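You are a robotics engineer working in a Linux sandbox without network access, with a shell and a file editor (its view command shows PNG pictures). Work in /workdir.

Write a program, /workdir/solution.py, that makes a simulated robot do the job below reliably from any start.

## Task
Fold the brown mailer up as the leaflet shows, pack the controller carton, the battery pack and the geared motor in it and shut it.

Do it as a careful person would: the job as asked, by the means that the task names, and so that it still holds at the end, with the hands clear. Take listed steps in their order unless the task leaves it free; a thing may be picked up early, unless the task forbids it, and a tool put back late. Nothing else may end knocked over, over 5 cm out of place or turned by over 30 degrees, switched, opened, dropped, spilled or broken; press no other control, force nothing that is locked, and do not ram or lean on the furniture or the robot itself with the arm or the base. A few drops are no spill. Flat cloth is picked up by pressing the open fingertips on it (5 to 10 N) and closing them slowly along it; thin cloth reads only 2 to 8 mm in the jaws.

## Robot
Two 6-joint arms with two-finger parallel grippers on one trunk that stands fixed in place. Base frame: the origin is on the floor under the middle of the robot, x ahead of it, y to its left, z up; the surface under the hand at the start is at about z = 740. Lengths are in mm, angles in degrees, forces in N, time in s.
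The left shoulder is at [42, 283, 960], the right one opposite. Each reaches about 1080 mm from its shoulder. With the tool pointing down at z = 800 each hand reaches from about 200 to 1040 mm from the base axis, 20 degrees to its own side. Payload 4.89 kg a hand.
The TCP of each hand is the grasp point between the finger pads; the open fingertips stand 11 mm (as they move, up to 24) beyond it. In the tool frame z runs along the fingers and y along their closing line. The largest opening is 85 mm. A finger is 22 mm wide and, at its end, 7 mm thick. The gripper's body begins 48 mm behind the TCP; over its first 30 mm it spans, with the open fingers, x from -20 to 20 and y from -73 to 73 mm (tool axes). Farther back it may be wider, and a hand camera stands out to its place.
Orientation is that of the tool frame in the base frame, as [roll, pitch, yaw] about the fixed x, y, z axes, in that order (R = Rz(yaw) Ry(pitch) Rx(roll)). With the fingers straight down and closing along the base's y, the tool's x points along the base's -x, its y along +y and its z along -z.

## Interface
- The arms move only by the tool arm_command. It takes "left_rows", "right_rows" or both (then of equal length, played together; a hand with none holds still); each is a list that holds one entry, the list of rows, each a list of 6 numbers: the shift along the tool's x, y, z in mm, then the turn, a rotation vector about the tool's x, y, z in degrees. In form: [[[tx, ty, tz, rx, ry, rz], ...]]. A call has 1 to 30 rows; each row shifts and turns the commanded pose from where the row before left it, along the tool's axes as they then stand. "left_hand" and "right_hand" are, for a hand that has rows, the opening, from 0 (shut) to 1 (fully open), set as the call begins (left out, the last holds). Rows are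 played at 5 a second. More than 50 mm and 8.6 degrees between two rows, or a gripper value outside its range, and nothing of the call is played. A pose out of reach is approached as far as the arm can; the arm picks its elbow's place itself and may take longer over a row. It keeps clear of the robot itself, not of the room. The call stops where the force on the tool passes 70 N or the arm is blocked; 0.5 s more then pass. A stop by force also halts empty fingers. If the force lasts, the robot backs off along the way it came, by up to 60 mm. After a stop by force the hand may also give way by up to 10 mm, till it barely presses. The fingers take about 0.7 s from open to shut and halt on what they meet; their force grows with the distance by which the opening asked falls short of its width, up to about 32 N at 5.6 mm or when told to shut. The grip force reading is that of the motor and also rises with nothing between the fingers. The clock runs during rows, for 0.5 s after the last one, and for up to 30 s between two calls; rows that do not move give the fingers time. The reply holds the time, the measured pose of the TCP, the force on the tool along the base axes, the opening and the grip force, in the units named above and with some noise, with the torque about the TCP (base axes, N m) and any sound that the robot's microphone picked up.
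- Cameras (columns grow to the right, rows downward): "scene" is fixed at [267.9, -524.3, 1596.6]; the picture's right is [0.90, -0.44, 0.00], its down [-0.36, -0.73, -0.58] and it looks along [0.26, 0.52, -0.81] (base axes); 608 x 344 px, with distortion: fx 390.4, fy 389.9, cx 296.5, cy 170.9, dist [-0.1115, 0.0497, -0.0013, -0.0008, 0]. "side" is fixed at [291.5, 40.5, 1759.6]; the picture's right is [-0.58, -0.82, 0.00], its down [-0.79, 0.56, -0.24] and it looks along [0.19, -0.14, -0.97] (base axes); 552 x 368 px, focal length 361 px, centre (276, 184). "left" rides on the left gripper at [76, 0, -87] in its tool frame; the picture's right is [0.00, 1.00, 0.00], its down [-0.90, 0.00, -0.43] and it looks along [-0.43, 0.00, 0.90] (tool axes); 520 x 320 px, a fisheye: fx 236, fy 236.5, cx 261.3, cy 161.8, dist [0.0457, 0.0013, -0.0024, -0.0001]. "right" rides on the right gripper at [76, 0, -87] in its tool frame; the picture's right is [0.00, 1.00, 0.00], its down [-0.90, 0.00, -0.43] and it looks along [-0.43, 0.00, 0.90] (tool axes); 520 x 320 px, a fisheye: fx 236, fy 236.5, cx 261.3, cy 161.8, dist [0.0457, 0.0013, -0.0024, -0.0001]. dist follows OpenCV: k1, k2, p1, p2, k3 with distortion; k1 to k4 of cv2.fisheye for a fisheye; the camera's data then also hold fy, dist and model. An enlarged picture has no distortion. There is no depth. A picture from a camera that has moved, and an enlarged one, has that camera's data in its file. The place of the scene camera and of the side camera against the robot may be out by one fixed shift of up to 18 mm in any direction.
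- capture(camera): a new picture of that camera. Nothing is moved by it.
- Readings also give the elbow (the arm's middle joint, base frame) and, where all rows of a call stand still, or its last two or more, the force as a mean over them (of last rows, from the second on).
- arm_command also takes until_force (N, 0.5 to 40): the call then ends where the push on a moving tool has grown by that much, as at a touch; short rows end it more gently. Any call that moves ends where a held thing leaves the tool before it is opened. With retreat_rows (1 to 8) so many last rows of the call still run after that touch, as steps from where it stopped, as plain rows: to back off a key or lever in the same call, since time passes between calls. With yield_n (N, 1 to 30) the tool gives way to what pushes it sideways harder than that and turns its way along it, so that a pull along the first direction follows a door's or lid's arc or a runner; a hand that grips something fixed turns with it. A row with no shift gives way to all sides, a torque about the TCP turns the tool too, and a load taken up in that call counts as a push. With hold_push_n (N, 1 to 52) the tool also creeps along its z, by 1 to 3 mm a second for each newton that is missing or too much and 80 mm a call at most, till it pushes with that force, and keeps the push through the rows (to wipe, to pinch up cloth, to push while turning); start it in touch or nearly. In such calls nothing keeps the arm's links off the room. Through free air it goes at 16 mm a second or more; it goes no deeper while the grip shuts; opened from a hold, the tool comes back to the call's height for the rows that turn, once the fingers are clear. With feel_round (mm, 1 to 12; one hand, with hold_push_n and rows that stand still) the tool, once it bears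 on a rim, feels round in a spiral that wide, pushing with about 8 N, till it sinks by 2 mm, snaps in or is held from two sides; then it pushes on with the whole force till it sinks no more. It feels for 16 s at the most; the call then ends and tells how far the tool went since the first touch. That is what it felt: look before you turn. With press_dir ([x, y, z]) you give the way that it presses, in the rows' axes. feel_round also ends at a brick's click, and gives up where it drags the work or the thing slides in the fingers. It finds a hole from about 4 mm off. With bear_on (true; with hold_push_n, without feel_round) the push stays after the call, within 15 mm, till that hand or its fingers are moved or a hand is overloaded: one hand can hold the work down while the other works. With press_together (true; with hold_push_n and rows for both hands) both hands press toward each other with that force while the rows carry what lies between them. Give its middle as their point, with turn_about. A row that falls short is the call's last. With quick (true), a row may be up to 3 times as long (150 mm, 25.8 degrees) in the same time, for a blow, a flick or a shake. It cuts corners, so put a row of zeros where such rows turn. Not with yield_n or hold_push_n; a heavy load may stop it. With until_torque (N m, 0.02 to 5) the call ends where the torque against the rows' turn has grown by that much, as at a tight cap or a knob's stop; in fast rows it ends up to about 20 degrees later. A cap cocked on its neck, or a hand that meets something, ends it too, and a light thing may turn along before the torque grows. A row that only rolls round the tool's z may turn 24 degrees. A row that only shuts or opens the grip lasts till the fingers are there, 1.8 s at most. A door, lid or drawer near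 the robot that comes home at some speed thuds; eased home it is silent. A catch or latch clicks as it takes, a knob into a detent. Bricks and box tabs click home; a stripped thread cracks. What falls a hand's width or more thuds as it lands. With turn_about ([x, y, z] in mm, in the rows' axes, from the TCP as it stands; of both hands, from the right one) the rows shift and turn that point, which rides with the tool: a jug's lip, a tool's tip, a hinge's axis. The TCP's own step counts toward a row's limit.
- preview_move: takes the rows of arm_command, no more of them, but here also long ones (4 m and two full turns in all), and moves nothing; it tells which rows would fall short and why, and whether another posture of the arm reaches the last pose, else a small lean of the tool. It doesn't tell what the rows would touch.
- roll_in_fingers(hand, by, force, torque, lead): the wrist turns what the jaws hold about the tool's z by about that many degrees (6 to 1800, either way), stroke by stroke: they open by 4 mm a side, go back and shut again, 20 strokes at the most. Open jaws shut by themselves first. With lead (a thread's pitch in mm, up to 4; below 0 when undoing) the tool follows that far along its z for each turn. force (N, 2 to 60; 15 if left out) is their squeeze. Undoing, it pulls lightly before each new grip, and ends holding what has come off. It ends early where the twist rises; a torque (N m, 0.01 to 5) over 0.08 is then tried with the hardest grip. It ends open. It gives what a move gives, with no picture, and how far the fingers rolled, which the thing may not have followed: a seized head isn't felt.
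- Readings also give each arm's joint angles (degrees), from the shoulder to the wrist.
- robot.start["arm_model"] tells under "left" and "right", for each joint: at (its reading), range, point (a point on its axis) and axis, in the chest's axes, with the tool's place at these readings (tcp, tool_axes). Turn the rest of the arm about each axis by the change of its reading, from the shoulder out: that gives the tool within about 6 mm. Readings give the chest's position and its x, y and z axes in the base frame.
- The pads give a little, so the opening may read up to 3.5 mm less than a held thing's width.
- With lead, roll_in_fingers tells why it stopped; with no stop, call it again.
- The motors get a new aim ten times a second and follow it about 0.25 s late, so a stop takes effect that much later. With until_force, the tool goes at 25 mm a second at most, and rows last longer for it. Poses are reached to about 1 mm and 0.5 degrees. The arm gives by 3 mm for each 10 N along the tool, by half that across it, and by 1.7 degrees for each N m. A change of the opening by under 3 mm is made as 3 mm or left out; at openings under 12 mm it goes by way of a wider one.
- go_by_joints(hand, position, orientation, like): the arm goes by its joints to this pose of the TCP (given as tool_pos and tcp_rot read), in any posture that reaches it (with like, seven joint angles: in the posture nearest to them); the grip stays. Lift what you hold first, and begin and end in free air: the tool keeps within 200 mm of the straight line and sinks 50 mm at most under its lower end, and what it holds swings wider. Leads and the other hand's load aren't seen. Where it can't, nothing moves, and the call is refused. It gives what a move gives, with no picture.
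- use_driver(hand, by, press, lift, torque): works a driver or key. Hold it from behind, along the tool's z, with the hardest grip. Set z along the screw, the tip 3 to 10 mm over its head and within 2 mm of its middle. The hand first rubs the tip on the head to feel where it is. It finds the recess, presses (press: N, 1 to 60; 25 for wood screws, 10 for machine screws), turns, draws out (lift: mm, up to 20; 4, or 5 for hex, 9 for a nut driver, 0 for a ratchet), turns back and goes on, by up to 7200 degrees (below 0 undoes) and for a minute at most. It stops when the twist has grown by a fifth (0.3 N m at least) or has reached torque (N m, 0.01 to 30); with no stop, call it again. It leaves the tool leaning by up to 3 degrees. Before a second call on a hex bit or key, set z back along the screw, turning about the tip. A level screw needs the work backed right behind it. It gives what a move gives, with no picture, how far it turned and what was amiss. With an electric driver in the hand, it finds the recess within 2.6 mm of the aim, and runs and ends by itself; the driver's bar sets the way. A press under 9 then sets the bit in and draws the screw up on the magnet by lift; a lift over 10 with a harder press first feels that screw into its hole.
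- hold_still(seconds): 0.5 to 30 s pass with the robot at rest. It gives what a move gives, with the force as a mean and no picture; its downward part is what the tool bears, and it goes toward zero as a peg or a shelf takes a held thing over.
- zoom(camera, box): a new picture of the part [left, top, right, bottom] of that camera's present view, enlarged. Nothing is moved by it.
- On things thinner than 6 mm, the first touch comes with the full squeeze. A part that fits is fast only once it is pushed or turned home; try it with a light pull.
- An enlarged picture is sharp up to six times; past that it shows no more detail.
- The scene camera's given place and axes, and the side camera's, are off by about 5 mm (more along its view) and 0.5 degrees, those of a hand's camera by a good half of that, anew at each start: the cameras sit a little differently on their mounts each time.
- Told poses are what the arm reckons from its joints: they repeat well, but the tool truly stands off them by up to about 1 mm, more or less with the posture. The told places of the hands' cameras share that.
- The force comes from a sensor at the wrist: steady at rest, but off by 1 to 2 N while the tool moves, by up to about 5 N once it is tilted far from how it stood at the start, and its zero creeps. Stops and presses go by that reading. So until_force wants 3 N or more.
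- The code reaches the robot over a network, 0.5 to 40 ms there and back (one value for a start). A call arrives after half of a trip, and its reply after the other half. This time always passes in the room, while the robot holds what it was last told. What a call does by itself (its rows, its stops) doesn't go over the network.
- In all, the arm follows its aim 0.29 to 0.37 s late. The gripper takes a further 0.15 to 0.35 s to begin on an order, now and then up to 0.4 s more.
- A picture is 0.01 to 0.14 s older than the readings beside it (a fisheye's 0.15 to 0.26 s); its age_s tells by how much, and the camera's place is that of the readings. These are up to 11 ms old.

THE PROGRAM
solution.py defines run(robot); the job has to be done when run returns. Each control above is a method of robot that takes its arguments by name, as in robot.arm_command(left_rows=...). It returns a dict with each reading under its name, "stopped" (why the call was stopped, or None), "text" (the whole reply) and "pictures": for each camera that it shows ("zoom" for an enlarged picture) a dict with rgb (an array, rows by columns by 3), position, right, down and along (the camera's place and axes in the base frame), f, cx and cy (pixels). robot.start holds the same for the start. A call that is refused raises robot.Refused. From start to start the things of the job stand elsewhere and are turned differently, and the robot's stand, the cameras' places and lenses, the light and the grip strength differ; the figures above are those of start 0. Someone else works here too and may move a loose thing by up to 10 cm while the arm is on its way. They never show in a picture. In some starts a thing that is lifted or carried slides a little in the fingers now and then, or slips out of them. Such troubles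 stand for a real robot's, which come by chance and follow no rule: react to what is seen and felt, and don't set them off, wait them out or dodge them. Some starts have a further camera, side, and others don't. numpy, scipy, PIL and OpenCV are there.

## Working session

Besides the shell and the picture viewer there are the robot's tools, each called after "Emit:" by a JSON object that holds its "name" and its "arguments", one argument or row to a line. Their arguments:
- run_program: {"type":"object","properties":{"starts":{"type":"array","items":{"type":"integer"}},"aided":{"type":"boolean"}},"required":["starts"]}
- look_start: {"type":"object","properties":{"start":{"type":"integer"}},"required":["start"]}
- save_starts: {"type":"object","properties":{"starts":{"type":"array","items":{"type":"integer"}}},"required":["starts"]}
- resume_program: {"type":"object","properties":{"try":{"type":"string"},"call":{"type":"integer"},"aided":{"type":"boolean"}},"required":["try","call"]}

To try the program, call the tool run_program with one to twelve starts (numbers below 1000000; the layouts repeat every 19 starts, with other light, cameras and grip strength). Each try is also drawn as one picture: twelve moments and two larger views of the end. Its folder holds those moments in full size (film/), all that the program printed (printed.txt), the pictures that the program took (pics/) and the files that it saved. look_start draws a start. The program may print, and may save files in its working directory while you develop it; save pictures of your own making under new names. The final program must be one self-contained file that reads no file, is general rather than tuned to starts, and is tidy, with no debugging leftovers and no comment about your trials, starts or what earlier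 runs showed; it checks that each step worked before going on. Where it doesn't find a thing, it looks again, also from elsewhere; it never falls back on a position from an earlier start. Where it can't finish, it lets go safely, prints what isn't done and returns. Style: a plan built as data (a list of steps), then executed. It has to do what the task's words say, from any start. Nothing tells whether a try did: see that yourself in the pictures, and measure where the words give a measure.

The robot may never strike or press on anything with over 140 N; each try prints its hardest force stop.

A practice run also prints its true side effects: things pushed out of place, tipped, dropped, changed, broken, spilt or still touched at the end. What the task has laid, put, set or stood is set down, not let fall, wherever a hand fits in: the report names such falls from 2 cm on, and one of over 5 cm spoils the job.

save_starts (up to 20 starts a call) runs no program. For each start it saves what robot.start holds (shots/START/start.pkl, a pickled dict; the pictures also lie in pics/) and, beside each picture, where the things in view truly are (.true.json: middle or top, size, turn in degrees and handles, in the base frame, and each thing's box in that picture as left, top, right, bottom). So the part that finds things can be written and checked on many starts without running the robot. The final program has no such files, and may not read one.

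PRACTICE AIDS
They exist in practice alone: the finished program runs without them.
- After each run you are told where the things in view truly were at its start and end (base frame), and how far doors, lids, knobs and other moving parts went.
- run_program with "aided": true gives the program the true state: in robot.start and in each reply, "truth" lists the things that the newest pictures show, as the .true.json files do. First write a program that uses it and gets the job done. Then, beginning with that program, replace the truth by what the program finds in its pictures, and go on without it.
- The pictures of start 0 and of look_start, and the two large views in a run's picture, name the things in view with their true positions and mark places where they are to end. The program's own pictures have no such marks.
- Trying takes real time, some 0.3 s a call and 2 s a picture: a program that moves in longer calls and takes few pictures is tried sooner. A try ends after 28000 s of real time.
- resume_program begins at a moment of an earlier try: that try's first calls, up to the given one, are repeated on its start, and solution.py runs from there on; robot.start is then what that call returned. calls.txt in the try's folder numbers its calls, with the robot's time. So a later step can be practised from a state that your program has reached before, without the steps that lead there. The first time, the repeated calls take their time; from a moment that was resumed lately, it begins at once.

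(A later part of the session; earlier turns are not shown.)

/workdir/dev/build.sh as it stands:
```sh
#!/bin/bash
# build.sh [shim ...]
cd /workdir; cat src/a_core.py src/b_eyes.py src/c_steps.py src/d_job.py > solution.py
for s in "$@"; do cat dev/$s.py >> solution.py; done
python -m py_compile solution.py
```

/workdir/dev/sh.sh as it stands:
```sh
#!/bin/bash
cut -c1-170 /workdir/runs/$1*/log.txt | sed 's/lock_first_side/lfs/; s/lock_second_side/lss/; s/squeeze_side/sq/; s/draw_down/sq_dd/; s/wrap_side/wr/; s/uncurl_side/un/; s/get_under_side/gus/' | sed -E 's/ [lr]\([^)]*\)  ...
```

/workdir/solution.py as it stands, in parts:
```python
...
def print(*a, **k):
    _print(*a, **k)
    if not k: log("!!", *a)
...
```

Emit:
{"name": "resume_program", "arguments": {
  "try": "095_start731004",
  "call": 292,
  "aided": true
}}

```text
start 731004: the program ran to its end; ended at 641 s after 88 calls; force stops 0; side effects: none; picture: runs/096_start731004/film.png
truly, at the start (base frame, mm): brown mailer middle [360.0, 31.0, 741.0], turned -108.0 degrees; controller carton middle [416.0, -311.0, 749.0], turned 142.0 degrees; brown mailer inside top [363.0, 30.0, 743.0], turned -108.0 degrees; battery pack middle [534.0, 186.0, 749.0], turned 161.0 degrees; geared motor middle [345.0, 326.0, 749.0], turned 52.0 degrees; brown mailer right lid wing middle [501.0, -125.0, 741.0], turned to 0.0 degrees (shut 90.0, open 0.0); brown mailer tuck flap middle [615.0, -49.0, 741.0], turned to -0.0 degrees (shut 90.0, open 0.0); leaflet middle [783.0, -31.0, 873.0], turned -92.0 degrees; brown mailer lid middle [533.0, -23.0, 741.0], turned to -0.0 degrees (shut 90.0, open 0.0); brown mailer right back ear middle [410.0, -107.0, 741.0], turned to 0.0 degrees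 (shut 90.0, open 0.0); brown mailer back wall middle [447.0, 4.0, 741.0], turned to -0.0 degrees (shut 90.0, open 0.0); brown mailer left lid wing middle [565.0, 78.0, 741.0], turned to 0.0 degrees (shut 90.0, open 0.0); brown mailer right outer wall middle [322.0, -89.0, 741.0], turned to -0.0 degrees (shut 90.0, open 0.0); brown mailer right wall top middle [311.0, -123.0, 741.0], turned to 0.0 degrees (shut 90.0, open 0.0); brown mailer left back ear middle [481.0, 115.0, 741.0], turned to 0.0 degrees (shut 90.0, open 0.0); brown mailer right inner wall middle [300.0, -157.0, 741.0], turned to 0.0 degrees (shut 90.0, open 0.0)
truly, at the end (base frame, mm): brown mailer middle [441.0, 18.0, 741.0], turned -90.0 degrees; controller carton middle [416.0, -311.0, 749.0], turned 142.0 degrees; brown mailer inside top [445.0, 18.0, 743.0], turned -90.0 degrees; battery pack middle [520.0, 315.0, 749.0], turned 161.0 degrees; geared motor middle [345.0, 326.0, 749.0], turned 52.0 degrees; brown mailer left lid wing middle [531.0, 124.0, 857.0], turned to -0.7 degrees (shut 90.0, open 0.0); brown mailer right lid wing middle [529.0, -89.0, 857.0], turned to 0.0 degrees (shut 90.0, open 0.0); brown mailer tuck flap middle [571.0, 17.0, 932.0], turned to 0.9 degrees (shut 90.0, open 0.0); brown mailer left wall top middle [442.0, 108.0, 806.0], turned to 91.3 degrees (shut 90.0, open 0.0); brown mailer right wall top middle [441.0, -72.0, 807.0], turned to 88.9 degrees (shut 90.0, open 0.0); brown mailer lid middle [529.0, 18.0, 857.0], turned to -28.2 degrees (shut 90.0, open 0.0); brown mailer left outer wall middle [442.0, 112.0, 774.0], turned to 89.6 degrees (shut 90.0, open 0.0); brown mailer left inner wall middle [442.0, 105.0, 774.0], turned to 88.1 degrees (shut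 90.0, open 0.0); brown mailer right outer wall middle [441.0, -75.0, 774.0], turned to 89.6 degrees (shut 90.0, open 0.0); brown mailer right inner wall middle [441.0, -68.0, 775.0], turned to 90.4 degrees (shut 90.0, open 0.0); brown mailer right back ear middle [474.0, -72.0, 773.0], turned to 89.5 degrees (shut 90.0, open 0.0)
truly, parts that move: brown mailer right lid wing turns from 90 (shut) to 0 (open) degrees: 0 at the start, 0 to 0 on the way, 0 at the end; brown mailer tuck flap turns from 90 (shut) to 0 (open) degrees: -0 at the start, -0 to 1 on the way, 0.9 at the end; brown mailer lid turns from 90 (shut) to 0 (open) degrees: -0 at the start, -54.6 to -0 on the way, -28.2 at the end; brown mailer right back ear turns from 90 (shut) to 0 (open) degrees: 0 at the start, 0 to 90.7 on the way, 89.5 at the end; brown mailer back wall turns from 90 (shut) to 0 (open) degrees: -0 at the start, -0 to 92.3 on the way, 89.1 at the end; brown mailer left lid wing turns from 90 (shut) to 0 (open) degrees: 0 at the start, -0.8 to 0 on the way, -0.7 at the end; brown mailer right outer wall turns from 90 (shut) to 0 (open) degrees: -0 at the start, -0 to 90.4 on the way, 89.6 at the end; brown mailer right wall top turns from 90 (shut) to 0 (open) degrees: 0 at the start, -8.4 to 99.6 on the way, 88.9 at the end
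lock the right side wall: the right outer wall stands at 48 degrees
lock the right side wall: the right wall top stands at 54 degrees
lock the right side wall: the right inner wall stands at 47 degrees
lock the right side wall bw=89 fw=90 lbe=90 lfe=90 liw=88 low=90 lwt=91 l=-28 rbe=90 rfe=90 riw=100 row=90 rwt=79
press the right tabs home bw=89 fw=90 lbe=90 lfe=90 liw=88 low=90 lwt=91 l=-28 rbe=90 rfe=90 riw=90 row=90 rwt=89
```

```bash
cd /workdir && dev/sh.sh 096 'sq|un:|palm|press_tabs|!!|==|gus|wr:|lss|take_front|leave_front|seen' | awk '/!!/{p=1} p' | cut -c1-140 | head -70
```

```text
!! lock the right side wall: the right outer wall stands at 48 degrees
!! lock the right side wall: the right wall top stands at 54 degrees
!! lock the right side wall: the right inner wall stands at 47 degrees
546 take_front_wall:495 L(-66,64,97) w43.7 |  @1,2,-0 t0
548 take_front_wall:496 L(-59,45,11) w43.7 |  @1,2,-0 t0
550 take_front_wall:497 L(-59,45,9) w2.9 |  @0,2,1 t0
551 un:678 L(-59,45,8) e0,0,10 F-5,1,25 w2.9 | fw=90 @0,2,1 t0
555 un:679 R(3,45,64) w0.0 |  @0,2,1 t0
559 un:680 R(3,189,3) e0,-1,5 F-1,-2,14 w0.0 | riw=7 row=1 rwt=-8 @0,2,-0 t0
568 un:682 R(3,230,14) w0.0 | riw=20 row=12 rwt=7 @1,2,-0 t0
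571 un:683 R(3,101,50) w0.0 | rbe=89 rfe=89 riw=30 row=85 rwt=18 @1,2,-0 t0
579 un:685 R(3,230,130) w0.0 | rbe=85 rfe=87 row=44 @1,2,-0 t0
580 leave_front_wall:501 L(-59,46,8) w2.9 |  @0,3,1 t0
582 leave_front_wall:502 L(-63,63,96) w36.0 |  @0,3,1 t0
   seen [438.4  19.2  -0.4] bw=89 fw=91 lbe=87 lfe=87 liw=86 low=91 lwt=93 l=-31 rbe=87 rfe=86 riw=14 row=44 rwt=8 tf=2 ERR [-1.6 -1.8 -0.4]
594 lss:828 L(1,90,33) w36.0 |  @2,2,0 t0
596 lss:829 L(1,90,32) w9.6 | liw=88
600 gus:650 R(1,256,75) w55.2 | 
601 gus:651 L(1,101,31) w9.6 |  @2,6,-1 t20
603 gus:652 R(1,226,85) w55.2 |  @1,6,-1 t20
604 gus:653 L(1,90,32) w9.6 R(0,194,71) w55.2 | 
606 gus:655 L(1,90,32) e1,0,9 F-4,4,23 w9.6 | 
607 wr:692 R(1,83,83) e1,-0,2 w55.7 | rbe=89 rfe=89 riw=32 row=86 rwt=21
609 wr:694 R(0,67,51) w55.2 | riw=56 row=90 rwt=57
610 wr:696 R(1,73,39) w44.9 | riw=64 rwt=66
612 wr:696 R(0,79,27) w31.9 | riw=71 rwt=80
613 wr:696 R(0,82,19) e0,-0,2 w26.4 | rwt=88
615 sq:708 R(0,91,18) e0,1,2 F0,6,5 w9.1 | riw=110 rwt=70
616 sq:714 R(0,91,16) e0,1,14 F-7,10,37 w9.1 | riw=101 rwt=80 heard: click, click
617 sq:717 R(0,91,16) w9.1 | 
619 sq:722 R(1,91,17) w30.5 | 
620 sq:723 R(0,90,93) w30.5 | 
621 lss:832 L(2,89,31) w9.6 |  @3,-1,0 t0
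623 lss:833 L(2,89,33) w36.5 | lwt=91 @3,-1,0 t0
624 lss:834 L(1,91,111) w36.5 |  @3,-1,0 t0
   seen [440.4  15.3  -0.3] bw=90 fw=91 lbe=87 lfe=87 liw=86 llw=-2 low=92 lwt=93 l=-31 rbe=87 rfe=87 riw=86 row=90 rwt=93 ERR [-0.6 -2.7 -0
== press the right tabs home
632 press_tabs_home:746 R(-19,130,190) w0.0 |  @1,3,0 t0
634 press_tabs_home:751 R(1,88,75) w0.0 |  @1,3,0 t0
636 press_tabs_home:752 R(1,86,68) e1,-2,12 F-5,1,29 w0.0 | riw=90 rwt=90 @1,3,0 t0
637 press_tabs_home:754 R(1,88,100) w0.0 |  @1,3,0 t0
   seen [440.5  16.7  -0.6] bw=90 fw=91 lbe=87 lfe=87 liw=86 low=91 lwt=93 l=-30 rbe=87 rfe=87 riw=86 row=90 rwt=93 tf=2 ERR [-0.5 -1.3 -0.6
```

```bash
cd /workdir && dev/build.sh && sed -n 200,260p src/b_eyes.py; python - <<'EOF'
import ast,re,collections
s=open('/workdir/solution.py').read(); t=ast.parse(s)
names=set()
for n in ast.walk(t):
    if isinstance(n,(ast.FunctionDef,ast.ClassDef)): names.add(n.name)
    elif isinstance(n,ast.Name) and isinstance(n.ctx,ast.Store): names.add(n.id)
    elif isinstance(n,ast.arg): names.add(n.arg)
    elif isinstance(n,ast.alias): names.add(n.asname or n.name)
print([n for n in names if len(re.findall(r'\b'+n+r'\b',s))<2], len(s.split('\n')), max(map(len,s.split('\n'))))
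print([ (i+1,len(l)) for i,l in enumerate(s.split('\n')) if len(l)>125])
print(re.findall(r'truth|open\(|pickle|log\(',s))
EOF
cp solution.py dev/solution_v3.py
```

```text
def lies_in(mailer, place):
    x, y, _ = apply(inv(mailer), place[:3, 3])
    return abs(x) < 50 and abs(y) < 75


def whiteness(r, g, b):
    return cv2.morphologyEx(np.min([r, g, b], axis=0), cv2.MORPH_TOPHAT, np.ones((41, 41))) / 0.14


# A part is known by one coloured patch. "middle" leads from the patch to the part's middle.
# The carton's plain underside is easily mistaken, the more so outside the mailer: its fit starts out with some doubt.
Mark = namedtuple("Mark", "part colour size middle doubt")
MARKS = (Mark(CARTON, lambda r, g, b: (b - r) / 0.8, (72, 17), (0, 16), 0),
         Mark(CARTON, whiteness, (74, 50), (0, 0), 0.215),
         Mark(BATTERY, lambda r, g, b: np.minimum(-g, 1.5) - abs(r - b) - 0.3, (69, 34), (0, 0), 0),
         Mark(MOTOR, lambda r, g, b: (np.exp(g) - np.exp(b) - 0.1) / 0.55, (38, 23), (14, 0), 0))

WORST_FIT = 0.55
MAP_STEP = 1.5
MAP = np.moveaxis(np.mgrid[170:1000:MAP_STEP, -680:680:MAP_STEP, TABLE + 16:TABLE + 17][..., 0], 0, -1)


def patches(mark, tint):
    """Yield the centre, yaw and misfit of each patch of the mark's colour and of about its size."""
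    colour = mark.colour(*tint)
    for level in (0.3, 0.45, 0.6, 0.75, 0.9, 1.4, 1.9):
        mask = cv2.morphologyEx(np.uint8(colour > level), cv2.MORPH_CLOSE, np.ones((3, 3)))
        mask = cv2.morphologyEx(mask, cv2.MORPH_OPEN, np.ones((3, 3)))
        for contour in cv2.findContours(mask, cv2.RETR_EXTERNAL, cv2.CHAIN_APPROX_NONE)[0]:
            centre, sides, yaw = cv2.minAreaRect(np.float32(contour[:, 0, ::-1]))
            misfit = abs(np.log((np.sort(sides)[::-1] + 0.5) * MAP_STEP / mark.size)).sum()
            misfit += 2 * max(0, 0.9 - cv2.contourArea(contour) / (np.prod(sides) + 1))
            if misfit < WORST_FIT and np.percentile(cv2.getRectSubPix(colour, (9, 9), centre[::-1]), 80) > 0.55:
                yield np.array(centre), (yaw + 90 * (sides[0] < sides[1]) + 90) % 180 - 90, misfit


def sightings(view, mount, mailer):
    """Yield everything that looks like a part: the part, its frame and its misfit."""
    pixels = view.project(MAP.reshape(-1, 3), mount).reshape(*MAP.shape[:2], 2)
    tint = cv2.split(sample(view.tint, pixels))
    detail = cv2.blur(abs(tint[1] - cv2.blur(tint[1], (7, 7))) * (1 - sample(view.card, pixels)), (9, 9))
    for mark in MARKS:
        for centre, yaw, misfit in patches(mark, tint):
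            middle = rot(Z, yaw)[:2, :2] @ mark.middle / MAP_STEP
            # The print on the carton and the can of the motor tell on which side of the patch the rest lies.
            probe = centre + np.linspace((1.4, -1.4), (2.4, -2.4), 14)[..., None] * middle
            ahead, behind = sample(detail, probe[..., ::-1]).sum(axis=0)
            place = on_table(*MAP[0, 0, :2] + (centre + middle * np.sign(ahead - behind)) * MAP_STEP, yaw)
            misfit += mark.doubt * (1 if lies_in(mailer, place) else 2)
            if misfit < WORST_FIT:
                yield mark.part, place, misfit
['run'] 1389 129
[(372, 127), (595, 126), (687, 129), (1086, 128), (1087, 127)]
['log(', 'log(', 'open(', 'open(', 'open(']
```

Emit:
{"name": "run_program", "arguments": {
  "starts": [731012,731013,731014,731015,731016,731017,731018,731019,731020,731021,731022,731023]
}}

```text
start 731012: the program ran to its end; ended at 657 s after 394 calls; force stops 0; side effects: none; picture: runs/097_start731012/film.png
truly, at the start (base frame, mm): brown mailer middle [403.0, -55.0, 741.0], turned -74.0 degrees; controller carton middle [661.0, -280.0, 749.0], turned 69.0 degrees; brown mailer inside top [407.0, -54.0, 743.0], turned -74.0 degrees; battery pack middle [556.0, 349.0, 749.0], turned -87.0 degrees; geared motor middle [498.0, 256.0, 749.0], turned -46.0 degrees; brown mailer right inner wall middle [458.0, -244.0, 741.0], turned to 0.0 degrees (shut 90.0, open 0.0); brown mailer right back ear middle [522.0, -141.0, 741.0], turned to 0.0 degrees (shut 90.0, open 0.0); brown mailer right wall top middle [449.0, -210.0, 741.0], turned to 0.0 degrees (shut 90.0, open 0.0); brown mailer right outer wall middle [438.0, -176.0, 741.0], turned to -0.0 degrees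 (shut 90.0, open 0.0); brown mailer right lid wing middle [608.0, -106.0, 741.0], turned to 0.0 degrees (shut 90.0, open 0.0); brown mailer left lid wing middle [548.0, 98.0, 741.0], turned to 0.0 degrees (shut 90.0, open 0.0); brown mailer right front ear middle [349.0, -192.0, 741.0], turned to -0.0 degrees (shut 90.0, open 0.0); brown mailer back wall middle [491.0, -29.0, 741.0], turned to -0.0 degrees (shut 90.0, open 0.0); brown mailer lid middle [577.0, -4.0, 741.0], turned to -0.0 degrees (shut 90.0, open 0.0); brown mailer left back ear middle [457.0, 82.0, 741.0], turned to 0.0 degrees (shut 90.0, open 0.0); brown mailer left inner wall middle [348.0, 134.0, 741.0], turned to 0.0 degrees (shut 90.0, open 0.0)
truly, at the end (base frame, mm): brown mailer middle [448.0, -47.0, 741.0], turned -91.0 degrees; controller carton middle [448.0, -94.0, 752.0], turned -2.0 degrees; brown mailer inside top [452.0, -47.0, 743.0], turned -91.0 degrees; battery pack middle [455.0, 7.0, 752.0], turned 0.0 degrees; geared motor middle [448.0, -39.0, 752.0], turned -2.0 degrees; brown mailer right wall top middle [446.0, -137.0, 806.0], turned to 93.2 degrees (shut 90.0, open 0.0); brown mailer left wall top middle [449.0, 43.0, 806.0], turned to 92.3 degrees (shut 90.0, open 0.0); brown mailer right lid wing middle [447.0, -130.0, 780.0], turned to 89.1 degrees (shut 90.0, open 0.0); brown mailer left lid wing middle [450.0, 35.0, 780.0], turned to 89.1 degrees (shut 90.0, open 0.0); brown mailer right outer wall middle [446.0, -141.0, 774.0], turned to 89.6 degrees (shut 90.0, open 0.0); brown mailer left outer wall middle [449.0, 46.0, 774.0], turned to 89.6 degrees (shut 90.0, open 0.0); brown mailer right inner wall middle [446.0, -134.0, 774.0], turned to 86.2 degrees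 (shut 90.0, open 0.0); brown mailer left inner wall middle [449.0, 39.0, 774.0], turned to 87.0 degrees (shut 90.0, open 0.0); brown mailer right front ear middle [413.0, -137.0, 773.0], turned to 89.5 degrees (shut 90.0, open 0.0); brown mailer right back ear middle [478.0, -138.0, 772.0], turned to 89.5 degrees (shut 90.0, open 0.0); brown mailer left front ear middle [416.0, 43.0, 773.0], turned to 89.5 degrees (shut 90.0, open 0.0)
truly, parts that move: brown mailer right inner wall turns from 90 (shut) to 0 (open) degrees: 0 at the start, 0 to 109 on the way, 86.2 at the end; brown mailer right back ear turns from 90 (shut) to 0 (open) degrees: 0 at the start, -2.6 to 148.6 on the way, 89.5 at the end; brown mailer right wall top turns from 90 (shut) to 0 (open) degrees: 0 at the start, 0 to 99.5 on the way, 93.2 at the end; brown mailer right outer wall turns from 90 (shut) to 0 (open) degrees: -0 at the start, -0.1 to 90.4 on the way, 89.6 at the end; brown mailer right lid wing turns from 90 (shut) to 0 (open) degrees: 0 at the start, 0 to 151.7 on the way, 89.1 at the end; brown mailer left lid wing turns from 90 (shut) to 0 (open) degrees: 0 at the start, -0.5 to 154.5 on the way, 89.1 at the end; brown mailer right front ear turns from 90 (shut) to 0 (open) degrees: -0 at the start, -5.6 to 149.2 on the way, 89.5 at the end; brown mailer back wall turns from 90 (shut) to 0 (open) degrees: -0 at the start, -0.2 to 136.4 on the way, 91.1 at the end
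The mailer is packed and shut.

start 731013: the program ran to its end; ended at 650 s after 392 calls; force stops 0; side effects: none; picture: runs/097_start731013/film.png
truly, at the start (base frame, mm): brown mailer middle [402.0, -89.0, 741.0], turned -103.0 degrees; controller carton middle [449.0, -416.0, 749.0], turned 145.0 degrees; brown mailer inside top [406.0, -90.0, 743.0], turned -103.0 degrees; battery pack middle [577.0, 175.0, 749.0], turned 39.0 degrees; geared motor middle [388.0, 215.0, 749.0], turned 41.0 degrees; brown mailer right lid wing middle [556.0, -233.0, 741.0], turned to 0.0 degrees (shut 90.0, open 0.0); brown mailer lid middle [579.0, -129.0, 741.0], turned to -0.0 degrees (shut 90.0, open 0.0); brown mailer right back ear middle [464.0, -222.0, 741.0], turned to 0.0 degrees (shut 90.0, open 0.0); brown mailer tuck flap middle [663.0, -148.0, 741.0], turned to -0.0 degrees (shut 90.0, open 0.0); brown mailer back wall middle [491.0, -109.0, 741.0], turned to -0.0 degrees (shut 90.0, open 0.0); leaflet middle [835.0, -126.0, 873.0], turned -86.0 degrees; brown mailer right outer wall middle [374.0, -211.0, 741.0], turned to -0.0 degrees (shut 90.0, open 0.0); brown mailer right wall top middle [366.0, -246.0, 741.0], turned to 0.0 degrees (shut 90.0, open 0.0); brown mailer right inner wall middle [358.0, -281.0, 741.0], turned to 0.0 degrees (shut 90.0, open 0.0); brown mailer left lid wing middle [603.0, -26.0, 741.0], turned to 0.0 degrees (shut 90.0, open 0.0); brown mailer left inner wall middle [446.0, 104.0, 741.0], turned to 0.0 degrees (shut 90.0, open 0.0)
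truly, at the end (base frame, mm): brown mailer middle [447.0, -70.0, 741.0], turned -91.0 degrees; controller carton middle [448.0, -118.0, 752.0], turned 177.0 degrees; brown mailer inside top [451.0, -71.0, 743.0], turned -91.0 degrees; battery pack middle [451.0, -16.0, 752.0], turned 0.0 degrees; geared motor middle [449.0, -61.0, 752.0], turned 0.0 degrees; brown mailer right wall top middle [445.0, -161.0, 806.0], turned to 93.6 degrees (shut 90.0, open 0.0); brown mailer left wall top middle [449.0, 20.0, 806.0], turned to 91.7 degrees (shut 90.0, open 0.0); brown mailer right lid wing middle [446.0, -153.0, 780.0], turned to 89.1 degrees (shut 90.0, open 0.0); brown mailer left lid wing middle [450.0, 12.0, 780.0], turned to 89.1 degrees (shut 90.0, open 0.0); brown mailer right outer wall middle [445.0, -164.0, 774.0], turned to 89.6 degrees (shut 90.0, open 0.0); brown mailer left outer wall middle [449.0, 23.0, 774.0], turned to 89.6 degrees (shut 90.0, open 0.0); brown mailer right inner wall middle [445.0, -157.0, 774.0], turned to 85.7 degrees (shut 90.0, open 0.0); brown mailer left inner wall middle [449.0, 16.0, 774.0], turned to 87.7 degrees (shut 90.0, open 0.0); brown mailer left front ear middle [416.0, 20.0, 773.0], turned to 89.5 degrees (shut 90.0, open 0.0); brown mailer right front ear middle [412.0, -160.0, 773.0], turned to 89.5 degrees (shut 90.0, open 0.0); brown mailer right back ear middle [477.0, -161.0, 772.0], turned to 89.5 degrees (shut 90.0, open 0.0)
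truly, parts that move: brown mailer right lid wing turns from 90 (shut) to 0 (open) degrees: 0 at the start, -0.3 to 152.8 on the way, 89.1 at the end; brown mailer lid turns from 90 (shut) to 0 (open) degrees: -0 at the start, -54.5 to 91.2 on the way, 91.2 at the end; brown mailer right back ear turns from 90 (shut) to 0 (open) degrees: 0 at the start, -1.3 to 149.7 on the way, 89.5 at the end; brown mailer tuck flap turns from 90 (shut) to 0 (open) degrees: -0 at the start, -32.8 to 110.4 on the way, 88.4 at the end; brown mailer back wall turns from 90 (shut) to 0 (open) degrees: -0 at the start, -0.3 to 135.9 on the way, 91.1 at the end; brown mailer right outer wall turns from 90 (shut) to 0 (open) degrees: -0 at the start, -0 to 90.4 on the way, 89.6 at the end; brown mailer right wall top turns from 90 (shut) to 0 (open) degrees: 0 at the start, 0 to 99.5 on the way, 93.6 at the end; brown mailer right inner wall turns from 90 (shut) to 0 (open) degrees: 0 at the start, 0 to 108.5 on the way, 85.7 at the end
The mailer is packed and shut.

start 731014: the program ran to its end; ended at 664 s after 399 calls; force stops 0; side effects: none; picture: runs/097_start731014/film.png
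truly, at the start (base frame, mm): brown mailer middle [682.0, 34.0, 741.0], turned -74.0 degrees; controller carton middle [602.0, -367.0, 749.0], turned 120.0 degrees; brown mailer inside top [686.0, 35.0, 743.0], turned -74.0 degrees; battery pack middle [763.0, 278.0, 749.0], turned 5.0 degrees; geared motor middle [669.0, 390.0, 749.0], turned -176.0 degrees; brown mailer right front ear middle [626.0, -102.0, 741.0], turned to -0.0 degrees (shut 90.0, open 0.0); brown mailer front wall middle [594.0, 9.0, 741.0], turned to 0.0 degrees (shut 90.0, open 0.0); brown mailer right wall top middle [725.0, -122.0, 741.0], turned to 0.0 degrees (shut 90.0, open 0.0); brown mailer left inner wall middle [629.0, 224.0, 741.0], turned to 0.0 degrees (shut 90.0, open 0.0); brown mailer right inner wall middle [735.0, -156.0, 741.0], turned to 0.0 degrees (shut 90.0, open 0.0); brown mailer right outer wall middle [716.0, -88.0, 741.0], turned to -0.0 degrees (shut 90.0, open 0.0); brown mailer left wall top middle [639.0, 190.0, 741.0], turned to 0.0 degrees (shut 90.0, open 0.0); brown mailer left outer wall middle [648.0, 155.0, 741.0], turned to -0.0 degrees (shut 90.0, open 0.0); brown mailer left back ear middle [738.0, 170.0, 741.0], turned to 0.0 degrees (shut 90.0, open 0.0); brown mailer right back ear middle [800.0, -54.0, 741.0], turned to 0.0 degrees (shut 90.0, open 0.0); brown mailer left front ear middle [564.0, 122.0, 741.0], turned to -0.0 degrees (shut 90.0, open 0.0)
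truly, at the end (base frame, mm): brown mailer middle [598.0, 17.0, 741.0], turned -90.0 degrees; controller carton middle [599.0, -32.0, 752.0], turned 179.0 degrees; brown mailer inside top [602.0, 17.0, 743.0], turned -90.0 degrees; battery pack middle [604.0, 72.0, 752.0], turned 1.0 degrees; geared motor middle [599.0, 26.0, 752.0], turned 179.0 degrees; brown mailer right wall top middle [598.0, -74.0, 806.0], turned to 93.4 degrees (shut 90.0, open 0.0); brown mailer left wall top middle [598.0, 107.0, 806.0], turned to 91.8 degrees (shut 90.0, open 0.0); brown mailer right lid wing middle [598.0, -66.0, 780.0], turned to 89.1 degrees (shut 90.0, open 0.0); brown mailer left lid wing middle [599.0, 99.0, 780.0], turned to 89.1 degrees (shut 90.0, open 0.0); brown mailer right outer wall middle [598.0, -77.0, 774.0], turned to 89.6 degrees (shut 90.0, open 0.0); brown mailer left outer wall middle [598.0, 110.0, 774.0], turned to 89.6 degrees (shut 90.0, open 0.0); brown mailer right inner wall middle [598.0, -70.0, 774.0], turned to 86.0 degrees (shut 90.0, open 0.0); brown mailer left inner wall middle [598.0, 103.0, 774.0], turned to 87.5 degrees (shut 90.0, open 0.0); brown mailer right front ear middle [565.0, -73.0, 773.0], turned to 89.5 degrees (shut 90.0, open 0.0); brown mailer left front ear middle [565.0, 107.0, 773.0], turned to 89.5 degrees (shut 90.0, open 0.0); brown mailer right back ear middle [630.0, -74.0, 772.0], turned to 89.5 degrees (shut 90.0, open 0.0)
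truly, parts that move: brown mailer right front ear turns from 90 (shut) to 0 (open) degrees: -0 at the start, -7.5 to 149.9 on the way, 89.5 at the end; brown mailer front wall turns from 90 (shut) to 0 (open) degrees: 0 at the start, 0 to 138.5 on the way, 89.2 at the end; brown mailer right wall top turns from 90 (shut) to 0 (open) degrees: 0 at the start, -0.1 to 99.5 on the way, 93.4 at the end; brown mailer left inner wall turns from 90 (shut) to 0 (open) degrees: 0 at the start, 0 to 109.7 on the way, 87.5 at the end; brown mailer right inner wall turns from 90 (shut) to 0 (open) degrees: 0 at the start, 0 to 109.7 on the way, 86 at the end; brown mailer right outer wall turns from 90 (shut) to 0 (open) degrees: -0 at the start, -0.1 to 90.4 on the way, 89.6 at the end; brown mailer left wall top turns from 90 (shut) to 0 (open) degrees: 0 at the start, 0 to 95.8 on the way, 91.8 at the end; brown mailer left outer wall turns from 90 (shut) to 0 (open) degrees: -0 at the start, -0 to 90.4 on the way, 89.6 at the end
The mailer is packed and shut.

start 731015: the program ran to its end; ended at 647 s after 389 calls; force stops 0; side effects: none; picture: runs/097_start731015/film.png
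truly, at the start (base frame, mm): brown mailer middle [445.0, -110.0, 741.0], turned -115.0 degrees; controller carton middle [371.0, -379.0, 749.0], turned 160.0 degrees; brown mailer inside top [448.0, -111.0, 743.0], turned -115.0 degrees; battery pack middle [547.0, 248.0, 749.0], turned -10.0 degrees; geared motor middle [329.0, 126.0, 749.0], turned 154.0 degrees; brown mailer right lid wing middle [566.0, -282.0, 741.0], turned to 0.0 degrees (shut 90.0, open 0.0); brown mailer tuck flap middle [688.0, -221.0, 741.0], turned to -0.0 degrees (shut 90.0, open 0.0); brown mailer left inner wall middle [526.0, 70.0, 741.0], turned to 0.0 degrees (shut 90.0, open 0.0); brown mailer lid middle [610.0, -185.0, 741.0], turned to -0.0 degrees (shut 90.0, open 0.0); brown mailer left wall top middle [512.0, 38.0, 741.0], turned to 0.0 degrees (shut 90.0, open 0.0); brown mailer right back ear middle [478.0, -253.0, 741.0], turned to 0.0 degrees (shut 90.0, open 0.0); brown mailer left outer wall middle [497.0, 5.0, 741.0], turned to -0.0 degrees (shut 90.0, open 0.0); brown mailer back wall middle [528.0, -148.0, 741.0], turned to -0.0 degrees (shut 90.0, open 0.0); brown mailer left front ear middle [411.0, 33.0, 741.0], turned to -0.0 degrees (shut 90.0, open 0.0); brown mailer left back ear middle [575.0, -41.0, 741.0], turned to 0.0 degrees (shut 90.0, open 0.0); brown mailer left lid wing middle [654.0, -89.0, 741.0], turned to 0.0 degrees (shut 90.0, open 0.0)
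truly, at the end (base frame, mm): brown mailer middle [447.0, -78.0, 741.0], turned -91.0 degrees; controller carton middle [450.0, -127.0, 752.0], turned 178.0 degrees; brown mailer inside top [451.0, -78.0, 743.0], turned -91.0 degrees; battery pack middle [453.0, -25.0, 752.0], turned 0.0 degrees; geared motor middle [451.0, -73.0, 752.0], turned 179.0 degrees; brown mailer right wall top middle [446.0, -169.0, 806.0], turned to 93.2 degrees (shut 90.0, open 0.0); brown mailer left wall top middle [449.0, 12.0, 806.0], turned to 92.3 degrees (shut 90.0, open 0.0); brown mailer right lid wing middle [447.0, -161.0, 780.0], turned to 89.1 degrees (shut 90.0, open 0.0); brown mailer left lid wing middle [450.0, 4.0, 780.0], turned to 89.1 degrees (shut 90.0, open 0.0); brown mailer right outer wall middle [446.0, -172.0, 774.0], turned to 89.6 degrees (shut 90.0, open 0.0); brown mailer left outer wall middle [449.0, 15.0, 774.0], turned to 89.6 degrees (shut 90.0, open 0.0); brown mailer right inner wall middle [446.0, -165.0, 774.0], turned to 86.2 degrees (shut 90.0, open 0.0); brown mailer left inner wall middle [449.0, 8.0, 774.0], turned to 87.0 degrees (shut 90.0, open 0.0); brown mailer right front ear middle [413.0, -168.0, 773.0], turned to 89.5 degrees (shut 90.0, open 0.0); brown mailer right back ear middle [478.0, -169.0, 772.0], turned to 89.5 degrees (shut 90.0, open 0.0); brown mailer left front ear middle [416.0, 12.0, 773.0], turned to 89.5 degrees (shut 90.0, open 0.0)
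truly, parts that move: brown mailer right lid wing turns from 90 (shut) to 0 (open) degrees: 0 at the start, 0 to 154.1 on the way, 89.1 at the end; brown mailer tuck flap turns from 90 (shut) to 0 (open) degrees: -0 at the start, -32.2 to 113.7 on the way, 88.4 at the end; brown mailer left inner wall turns from 90 (shut) to 0 (open) degrees: 0 at the start, 0 to 108.9 on the way, 87 at the end; brown mailer lid turns from 90 (shut) to 0 (open) degrees: -0 at the start, -54.3 to 91.2 on the way, 91.2 at the end; brown mailer left wall top turns from 90 (shut) to 0 (open) degrees: 0 at the start, 0 to 98.3 on the way, 92.3 at the end; brown mailer right back ear turns from 90 (shut) to 0 (open) degrees: 0 at the start, -1.3 to 148.2 on the way, 89.5 at the end; brown mailer left outer wall turns from 90 (shut) to 0 (open) degrees: -0 at the start, -0.2 to 90.4 on the way, 89.6 at the end; brown mailer back wall turns from 90 (shut) to 0 (open) degrees: -0 at the start, -0.2 to 135.9 on the way, 91.1 at the end
The mailer is packed and shut.

start 731016: the program ran to its end; ended at 688 s after 408 calls; force stops 0; side effects: none; picture: runs/097_start731016/film.png
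truly, at the start (base frame, mm): brown mailer middle [399.0, 136.0, 741.0], turned -105.0 degrees; controller carton middle [377.0, -255.0, 749.0], turned 48.0 degrees; brown mailer inside top [403.0, 135.0, 743.0], turned -105.0 degrees; battery pack middle [646.0, 402.0, 749.0], turned 61.0 degrees; geared motor middle [354.0, 442.0, 749.0], turned 58.0 degrees; brown mailer left inner wall middle [449.0, 327.0, 741.0], turned to 0.0 degrees (shut 90.0, open 0.0); brown mailer right lid wing middle [549.0, -13.0, 741.0], turned to 0.0 degrees (shut 90.0, open 0.0); brown mailer left wall top middle [440.0, 293.0, 741.0], turned to 0.0 degrees (shut 90.0, open 0.0); brown mailer right back ear middle [457.0, 1.0, 741.0], turned to 0.0 degrees (shut 90.0, open 0.0); brown mailer lid middle [575.0, 90.0, 741.0], turned to -0.0 degrees (shut 90.0, open 0.0); brown mailer left outer wall middle [431.0, 258.0, 741.0], turned to -0.0 degrees (shut 90.0, open 0.0); brown mailer tuck flap middle [658.0, 69.0, 741.0], turned to -0.0 degrees (shut 90.0, open 0.0); brown mailer left back ear middle [516.0, 226.0, 741.0], turned to 0.0 degrees (shut 90.0, open 0.0); brown mailer back wall middle [488.0, 113.0, 741.0], turned to -0.0 degrees (shut 90.0, open 0.0); brown mailer left front ear middle [341.0, 271.0, 741.0], turned to -0.0 degrees (shut 90.0, open 0.0); leaflet middle [833.0, 66.0, 873.0], turned -87.0 degrees
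truly, at the end (base frame, mm): brown mailer middle [446.0, 76.0, 741.0], turned -93.0 degrees; controller carton middle [445.0, 28.0, 752.0], turned -5.0 degrees; brown mailer inside top [449.0, 76.0, 743.0], turned -93.0 degrees; battery pack middle [454.0, 129.0, 752.0], turned -3.0 degrees; geared motor middle [444.0, 83.0, 752.0], turned -4.0 degrees; brown mailer right wall top middle [440.0, -14.0, 806.0], turned to 93.2 degrees (shut 90.0, open 0.0); brown mailer left wall top middle [451.0, 166.0, 806.0], turned to 92.6 degrees (shut 90.0, open 0.0); brown mailer right lid wing middle [441.0, -6.0, 780.0], turned to 89.1 degrees (shut 90.0, open 0.0); brown mailer left lid wing middle [451.0, 158.0, 780.0], turned to 89.1 degrees (shut 90.0, open 0.0); brown mailer right outer wall middle [440.0, -17.0, 774.0], turned to 89.6 degrees (shut 90.0, open 0.0); brown mailer left outer wall middle [451.0, 169.0, 774.0], turned to 89.6 degrees (shut 90.0, open 0.0); brown mailer right inner wall middle [441.0, -10.0, 774.0], turned to 86.1 degrees (shut 90.0, open 0.0); brown mailer left inner wall middle [450.0, 162.0, 774.0], turned to 86.8 degrees (shut 90.0, open 0.0); brown mailer left front ear middle [418.0, 168.0, 773.0], turned to 89.5 degrees (shut 90.0, open 0.0); brown mailer right back ear middle [472.0, -16.0, 772.0], turned to 89.5 degrees (shut 90.0, open 0.0); brown mailer right front ear middle [407.0, -12.0, 773.0], turned to 89.5 degrees (shut 90.0, open 0.0)
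truly, parts that move: brown mailer left inner wall turns from 90 (shut) to 0 (open) degrees: 0 at the start, 0 to 107.8 on the way, 86.8 at the end; brown mailer right lid wing turns from 90 (shut) to 0 (open) degrees: 0 at the start, 0 to 153.4 on the way, 89.1 at the end; brown mailer left wall top turns from 90 (shut) to 0 (open) degrees: 0 at the start, 0 to 99.1 on the way, 92.6 at the end; brown mailer right back ear turns from 90 (shut) to 0 (open) degrees: 0 at the start, -1.2 to 148 on the way, 89.5 at the end; brown mailer lid turns from 90 (shut) to 0 (open) degrees: -0 at the start, -54.5 to 91.1 on the way, 91.1 at the end; brown mailer left outer wall turns from 90 (shut) to 0 (open) degrees: -0 at the start, -0.2 to 90.4 on the way, 89.6 at the end; brown mailer tuck flap turns from 90 (shut) to 0 (open) degrees: -0 at the start, -31.6 to 109.8 on the way, 88.5 at the end; brown mailer left back ear turns from 90 (shut) to 0 (open) degrees: 0 at the start, -3.1 to 147.5 on the way, 89.5 at the end
pack the battery pack: the battery pack is not in the jaws
The mailer is packed and shut.

start 731017: the program ran to its end; ended at 688 s after 406 calls; force stops 0; side effects: none; picture: runs/097_start731017/film.png
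truly, at the start (base frame, mm): brown mailer middle [424.0, 11.0, 741.0], turned -113.0 degrees; controller carton middle [644.0, -244.0, 749.0], turned -69.0 degrees; brown mailer inside top [427.0, 9.0, 743.0], turned -113.0 degrees; battery pack middle [317.0, 243.0, 749.0], turned 3.0 degrees; geared motor middle [670.0, 229.0, 749.0], turned -97.0 degrees; brown mailer tuck flap middle [670.0, -95.0, 741.0], turned to -0.0 degrees (shut 90.0, open 0.0); brown mailer right lid wing middle [549.0, -159.0, 741.0], turned to 0.0 degrees (shut 90.0, open 0.0); brown mailer lid middle [590.0, -61.0, 741.0], turned to -0.0 degrees (shut 90.0, open 0.0); leaflet middle [835.0, -30.0, 873.0], turned -90.0 degrees; brown mailer left inner wall middle [502.0, 192.0, 741.0], turned to 0.0 degrees (shut 90.0, open 0.0); brown mailer right back ear middle [461.0, -132.0, 741.0], turned to 0.0 degrees (shut 90.0, open 0.0); brown mailer left wall top middle [488.0, 160.0, 741.0], turned to 0.0 degrees (shut 90.0, open 0.0); brown mailer back wall middle [508.0, -25.0, 741.0], turned to -0.0 degrees (shut 90.0, open 0.0); brown mailer left outer wall middle [474.0, 127.0, 741.0], turned to -0.0 degrees (shut 90.0, open 0.0); brown mailer left lid wing middle [633.0, 36.0, 741.0], turned to 0.0 degrees (shut 90.0, open 0.0); brown mailer left back ear middle [553.0, 82.0, 741.0], turned to 0.0 degrees (shut 90.0, open 0.0)
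truly, at the end (base frame, mm): brown mailer middle [449.0, 5.0, 741.0], turned -92.0 degrees; controller carton middle [448.0, -44.0, 752.0], turned -3.0 degrees; brown mailer inside top [453.0, 5.0, 743.0], turned -92.0 degrees; geared motor middle [452.0, 11.0, 752.0], turned 178.0 degrees; brown mailer right wall top middle [445.0, -85.0, 806.0], turned to 93.1 degrees (shut 90.0, open 0.0); brown mailer left wall top middle [452.0, 95.0, 806.0], turned to 92.1 degrees (shut 90.0, open 0.0); brown mailer right lid wing middle [447.0, -78.0, 780.0], turned to 89.1 degrees (shut 90.0, open 0.0); brown mailer left lid wing middle [452.0, 87.0, 780.0], turned to 89.1 degrees (shut 90.0, open 0.0); brown mailer right outer wall middle [445.0, -89.0, 774.0], turned to 89.6 degrees (shut 90.0, open 0.0); brown mailer left outer wall middle [452.0, 98.0, 774.0], turned to 89.6 degrees (shut 90.0, open 0.0); brown mailer right inner wall middle [446.0, -82.0, 774.0], turned to 86.3 degrees (shut 90.0, open 0.0); brown mailer left inner wall middle [452.0, 91.0, 774.0], turned to 87.2 degrees (shut 90.0, open 0.0); brown mailer left front ear middle [419.0, 96.0, 773.0], turned to 89.5 degrees (shut 90.0, open 0.0); brown mailer right back ear middle [478.0, -87.0, 772.0], turned to 89.5 degrees (shut 90.0, open 0.0); brown mailer right front ear middle [412.0, -84.0, 773.0], turned to 89.5 degrees (shut 90.0, open 0.0); brown mailer left back ear middle [484.0, 94.0, 772.0], turned to 89.5 degrees (shut 90.0, open 0.0)
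truly, parts that move: brown mailer tuck flap turns from 90 (shut) to 0 (open) degrees: -0 at the start, -32.6 to 111.1 on the way, 88.3 at the end; brown mailer right lid wing turns from 90 (shut) to 0 (open) degrees: 0 at the start, 0 to 152.2 on the way, 89.1 at the end; brown mailer lid turns from 90 (shut) to 0 (open) degrees: -0 at the start, -54.2 to 91.3 on the way, 91.3 at the end; brown mailer left inner wall turns from 90 (shut) to 0 (open) degrees: 0 at the start, 0 to 109.1 on the way, 87.2 at the end; brown mailer right back ear turns from 90 (shut) to 0 (open) degrees: 0 at the start, -1.2 to 148.5 on the way, 89.5 at the end; brown mailer left wall top turns from 90 (shut) to 0 (open) degrees: 0 at the start, 0 to 98 on the way, 92.1 at the end; brown mailer back wall turns from 90 (shut) to 0 (open) degrees: -0 at the start, -0.3 to 136.6 on the way, 91 at the end; brown mailer left outer wall turns from 90 (shut) to 0 (open) degrees: -0 at the start, -0.2 to 90.4 on the way, 89.6 at the end
The mailer is packed and shut.

start 731018: the program ran to its end; ended at 645 s after 390 calls; force stops 0; side effects: none; picture: runs/097_start731018/film.png
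truly, at the start (base frame, mm): brown mailer middle [373.0, -113.0, 741.0], turned -114.0 degrees; controller carton middle [409.0, -372.0, 749.0], turned 76.0 degrees; brown mailer inside top [376.0, -115.0, 743.0], turned -114.0 degrees; battery pack middle [298.0, 218.0, 749.0], turned -87.0 degrees; geared motor middle [463.0, 233.0, 749.0], turned 22.0 degrees; brown mailer tuck flap middle [616.0, -224.0, 741.0], turned to -0.0 degrees (shut 90.0, open 0.0); brown mailer right lid wing middle [494.0, -285.0, 741.0], turned to 0.0 degrees (shut 90.0, open 0.0); brown mailer lid middle [538.0, -188.0, 741.0], turned to -0.0 degrees (shut 90.0, open 0.0); leaflet middle [787.0, -83.0, 873.0], turned -88.0 degrees; brown mailer left lid wing middle [582.0, -92.0, 741.0], turned to 0.0 degrees (shut 90.0, open 0.0); brown mailer right back ear middle [407.0, -256.0, 741.0], turned to 0.0 degrees (shut 90.0, open 0.0); brown mailer back wall middle [456.0, -151.0, 741.0], turned to -0.0 degrees (shut 90.0, open 0.0); brown mailer left inner wall middle [454.0, 67.0, 741.0], turned to 0.0 degrees (shut 90.0, open 0.0); brown mailer left wall top middle [439.0, 34.0, 741.0], turned to 0.0 degrees (shut 90.0, open 0.0); brown mailer left back ear middle [503.0, -44.0, 741.0], turned to 0.0 degrees (shut 90.0, open 0.0); brown mailer left outer wall middle [425.0, 2.0, 741.0], turned to -0.0 degrees (shut 90.0, open 0.0)
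truly, at the end (base frame, mm): brown mailer middle [452.0, -79.0, 741.0], turned -89.0 degrees; controller carton middle [456.0, -128.0, 752.0], turned 1.0 degrees; brown mailer inside top [456.0, -79.0, 743.0], turned -89.0 degrees; battery pack middle [454.0, -26.0, 752.0], turned 3.0 degrees; geared motor middle [456.0, -72.0, 752.0], turned 2.0 degrees; brown mailer left wall top middle [450.0, 11.0, 806.0], turned to 92.3 degrees (shut 90.0, open 0.0); brown mailer right wall top middle [454.0, -170.0, 806.0], turned to 93.7 degrees (shut 90.0, open 0.0); brown mailer left lid wing middle [450.0, 3.0, 780.0], turned to 89.1 degrees (shut 90.0, open 0.0); brown mailer right lid wing middle [454.0, -162.0, 780.0], turned to 89.1 degrees (shut 90.0, open 0.0); brown mailer left outer wall middle [449.0, 14.0, 774.0], turned to 89.6 degrees (shut 90.0, open 0.0); brown mailer right outer wall middle [454.0, -173.0, 774.0], turned to 89.6 degrees (shut 90.0, open 0.0); brown mailer left inner wall middle [450.0, 7.0, 774.0], turned to 87.1 degrees (shut 90.0, open 0.0); brown mailer right inner wall middle [454.0, -166.0, 774.0], turned to 85.7 degrees (shut 90.0, open 0.0); brown mailer left back ear middle [482.0, 11.0, 772.0], turned to 89.5 degrees (shut 90.0, open 0.0); brown mailer left front ear middle [416.0, 10.0, 773.0], turned to 89.5 degrees (shut 90.0, open 0.0); brown mailer right front ear middle [421.0, -170.0, 773.0], turned to 89.5 degrees (shut 90.0, open 0.0)
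truly, parts that move: brown mailer tuck flap turns from 90 (shut) to 0 (open) degrees: -0 at the start, -33.5 to 110.3 on the way, 88.4 at the end; brown mailer right lid wing turns from 90 (shut) to 0 (open) degrees: 0 at the start, -0.5 to 154.2 on the way, 89.1 at the end; brown mailer lid turns from 90 (shut) to 0 (open) degrees: -0 at the start, -54.9 to 91.2 on the way, 91.2 at the end; brown mailer left lid wing turns from 90 (shut) to 0 (open) degrees: 0 at the start, 0 to 150.3 on the way, 89.1 at the end; brown mailer right back ear turns from 90 (shut) to 0 (open) degrees: 0 at the start, -1 to 147.4 on the way, 89.6 at the end; brown mailer back wall turns from 90 (shut) to 0 (open) degrees: -0 at the start, -0.2 to 135 on the way, 91.1 at the end; brown mailer left inner wall turns from 90 (shut) to 0 (open) degrees: 0 at the start, 0 to 109.2 on the way, 87.1 at the end; brown mailer left wall top turns from 90 (shut) to 0 (open) degrees: 0 at the start, 0 to 99.2 on the way, 92.3 at the end
The mailer is packed and shut.

start 731019: the program ran to its end; ended at 688 s after 407 calls; force stops 0; side effects: none; picture: runs/097_start731019/film.png
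truly, at the start (base frame, mm): brown mailer middle [378.0, -56.0, 741.0], turned -69.0 degrees; controller carton middle [379.0, -414.0, 749.0], turned 74.0 degrees; brown mailer inside top [381.0, -55.0, 743.0], turned -69.0 degrees; battery pack middle [477.0, 333.0, 749.0], turned -98.0 degrees; geared motor middle [493.0, 209.0, 749.0], turned -83.0 degrees; brown mailer right inner wall middle [448.0, -240.0, 741.0], turned to 0.0 degrees (shut 90.0, open 0.0); brown mailer right wall top middle [436.0, -207.0, 741.0], turned to 0.0 degrees (shut 90.0, open 0.0); brown mailer right back ear middle [503.0, -132.0, 741.0], turned to 0.0 degrees (shut 90.0, open 0.0); brown mailer right outer wall middle [423.0, -174.0, 741.0], turned to -0.0 degrees (shut 90.0, open 0.0); brown mailer right lid wing middle [586.0, -90.0, 741.0], turned to 0.0 degrees (shut 90.0, open 0.0); brown mailer right front ear middle [335.0, -197.0, 741.0], turned to -0.0 degrees (shut 90.0, open 0.0); brown mailer back wall middle [463.0, -23.0, 741.0], turned to -0.0 degrees (shut 90.0, open 0.0); brown mailer left lid wing middle [509.0, 108.0, 741.0], turned to 0.0 degrees (shut 90.0, open 0.0); brown mailer lid middle [547.0, 9.0, 741.0], turned to -0.0 degrees (shut 90.0, open 0.0); brown mailer tuck flap middle [627.0, 40.0, 741.0], turned to -0.0 degrees (shut 90.0, open 0.0); leaflet middle [834.0, -61.0, 873.0], turned -95.0 degrees
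truly, at the end (base frame, mm): brown mailer middle [451.0, -52.0, 741.0], turned -87.0 degrees; controller carton middle [455.0, -101.0, 752.0], turned 2.0 degrees; brown mailer inside top [455.0, -52.0, 743.0], turned -87.0 degrees; battery pack middle [453.0, 1.0, 752.0], turned -176.0 degrees; geared motor middle [452.0, -45.0, 752.0], turned 3.0 degrees; brown mailer right wall top middle [455.0, -142.0, 806.0], turned to 93.4 degrees (shut 90.0, open 0.0); brown mailer left wall top middle [446.0, 38.0, 806.0], turned to 91.7 degrees (shut 90.0, open 0.0); brown mailer right lid wing middle [455.0, -135.0, 780.0], turned to 89.1 degrees (shut 90.0, open 0.0); brown mailer left lid wing middle [447.0, 30.0, 780.0], turned to 89.1 degrees (shut 90.0, open 0.0); brown mailer right outer wall middle [455.0, -146.0, 774.0], turned to 89.6 degrees (shut 90.0, open 0.0); brown mailer left outer wall middle [446.0, 41.0, 774.0], turned to 89.6 degrees (shut 90.0, open 0.0); brown mailer right inner wall middle [455.0, -139.0, 774.0], turned to 85.9 degrees (shut 90.0, open 0.0); brown mailer left inner wall middle [446.0, 34.0, 774.0], turned to 87.7 degrees (shut 90.0, open 0.0); brown mailer right front ear middle [422.0, -144.0, 773.0], turned to 89.5 degrees (shut 90.0, open 0.0); brown mailer left back ear middle [478.0, 39.0, 772.0], turned to 89.5 degrees (shut 90.0, open 0.0); brown mailer left front ear middle [413.0, 36.0, 773.0], turned to 89.5 degrees (shut 90.0, open 0.0)
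truly, parts that move: brown mailer right inner wall turns from 90 (shut) to 0 (open) degrees: 0 at the start, 0 to 110.5 on the way, 85.9 at the end; brown mailer right wall top turns from 90 (shut) to 0 (open) degrees: 0 at the start, 0 to 99.6 on the way, 93.4 at the end; brown mailer right back ear turns from 90 (shut) to 0 (open) degrees: 0 at the start, -2 to 148.5 on the way, 89.5 at the end; brown mailer right outer wall turns from 90 (shut) to 0 (open) degrees: -0 at the start, -0.2 to 90.4 on the way, 89.6 at the end; brown mailer right lid wing turns from 90 (shut) to 0 (open) degrees: 0 at the start, -0.3 to 152.3 on the way, 89.1 at the end; brown mailer right front ear turns from 90 (shut) to 0 (open) degrees: -0 at the start, -6.8 to 148.1 on the way, 89.5 at the end; brown mailer back wall turns from 90 (shut) to 0 (open) degrees: -0 at the start, -0.2 to 135.9 on the way, 91.1 at the end; brown mailer left lid wing turns from 90 (shut) to 0 (open) degrees: 0 at the start, 0 to 152.4 on the way, 89.1 at the end
The mailer is packed and shut.

start 731020: the program ran to its end; ended at 820 s after 493 calls; force stops 0; side effects: none; picture: runs/097_start731020/film.png
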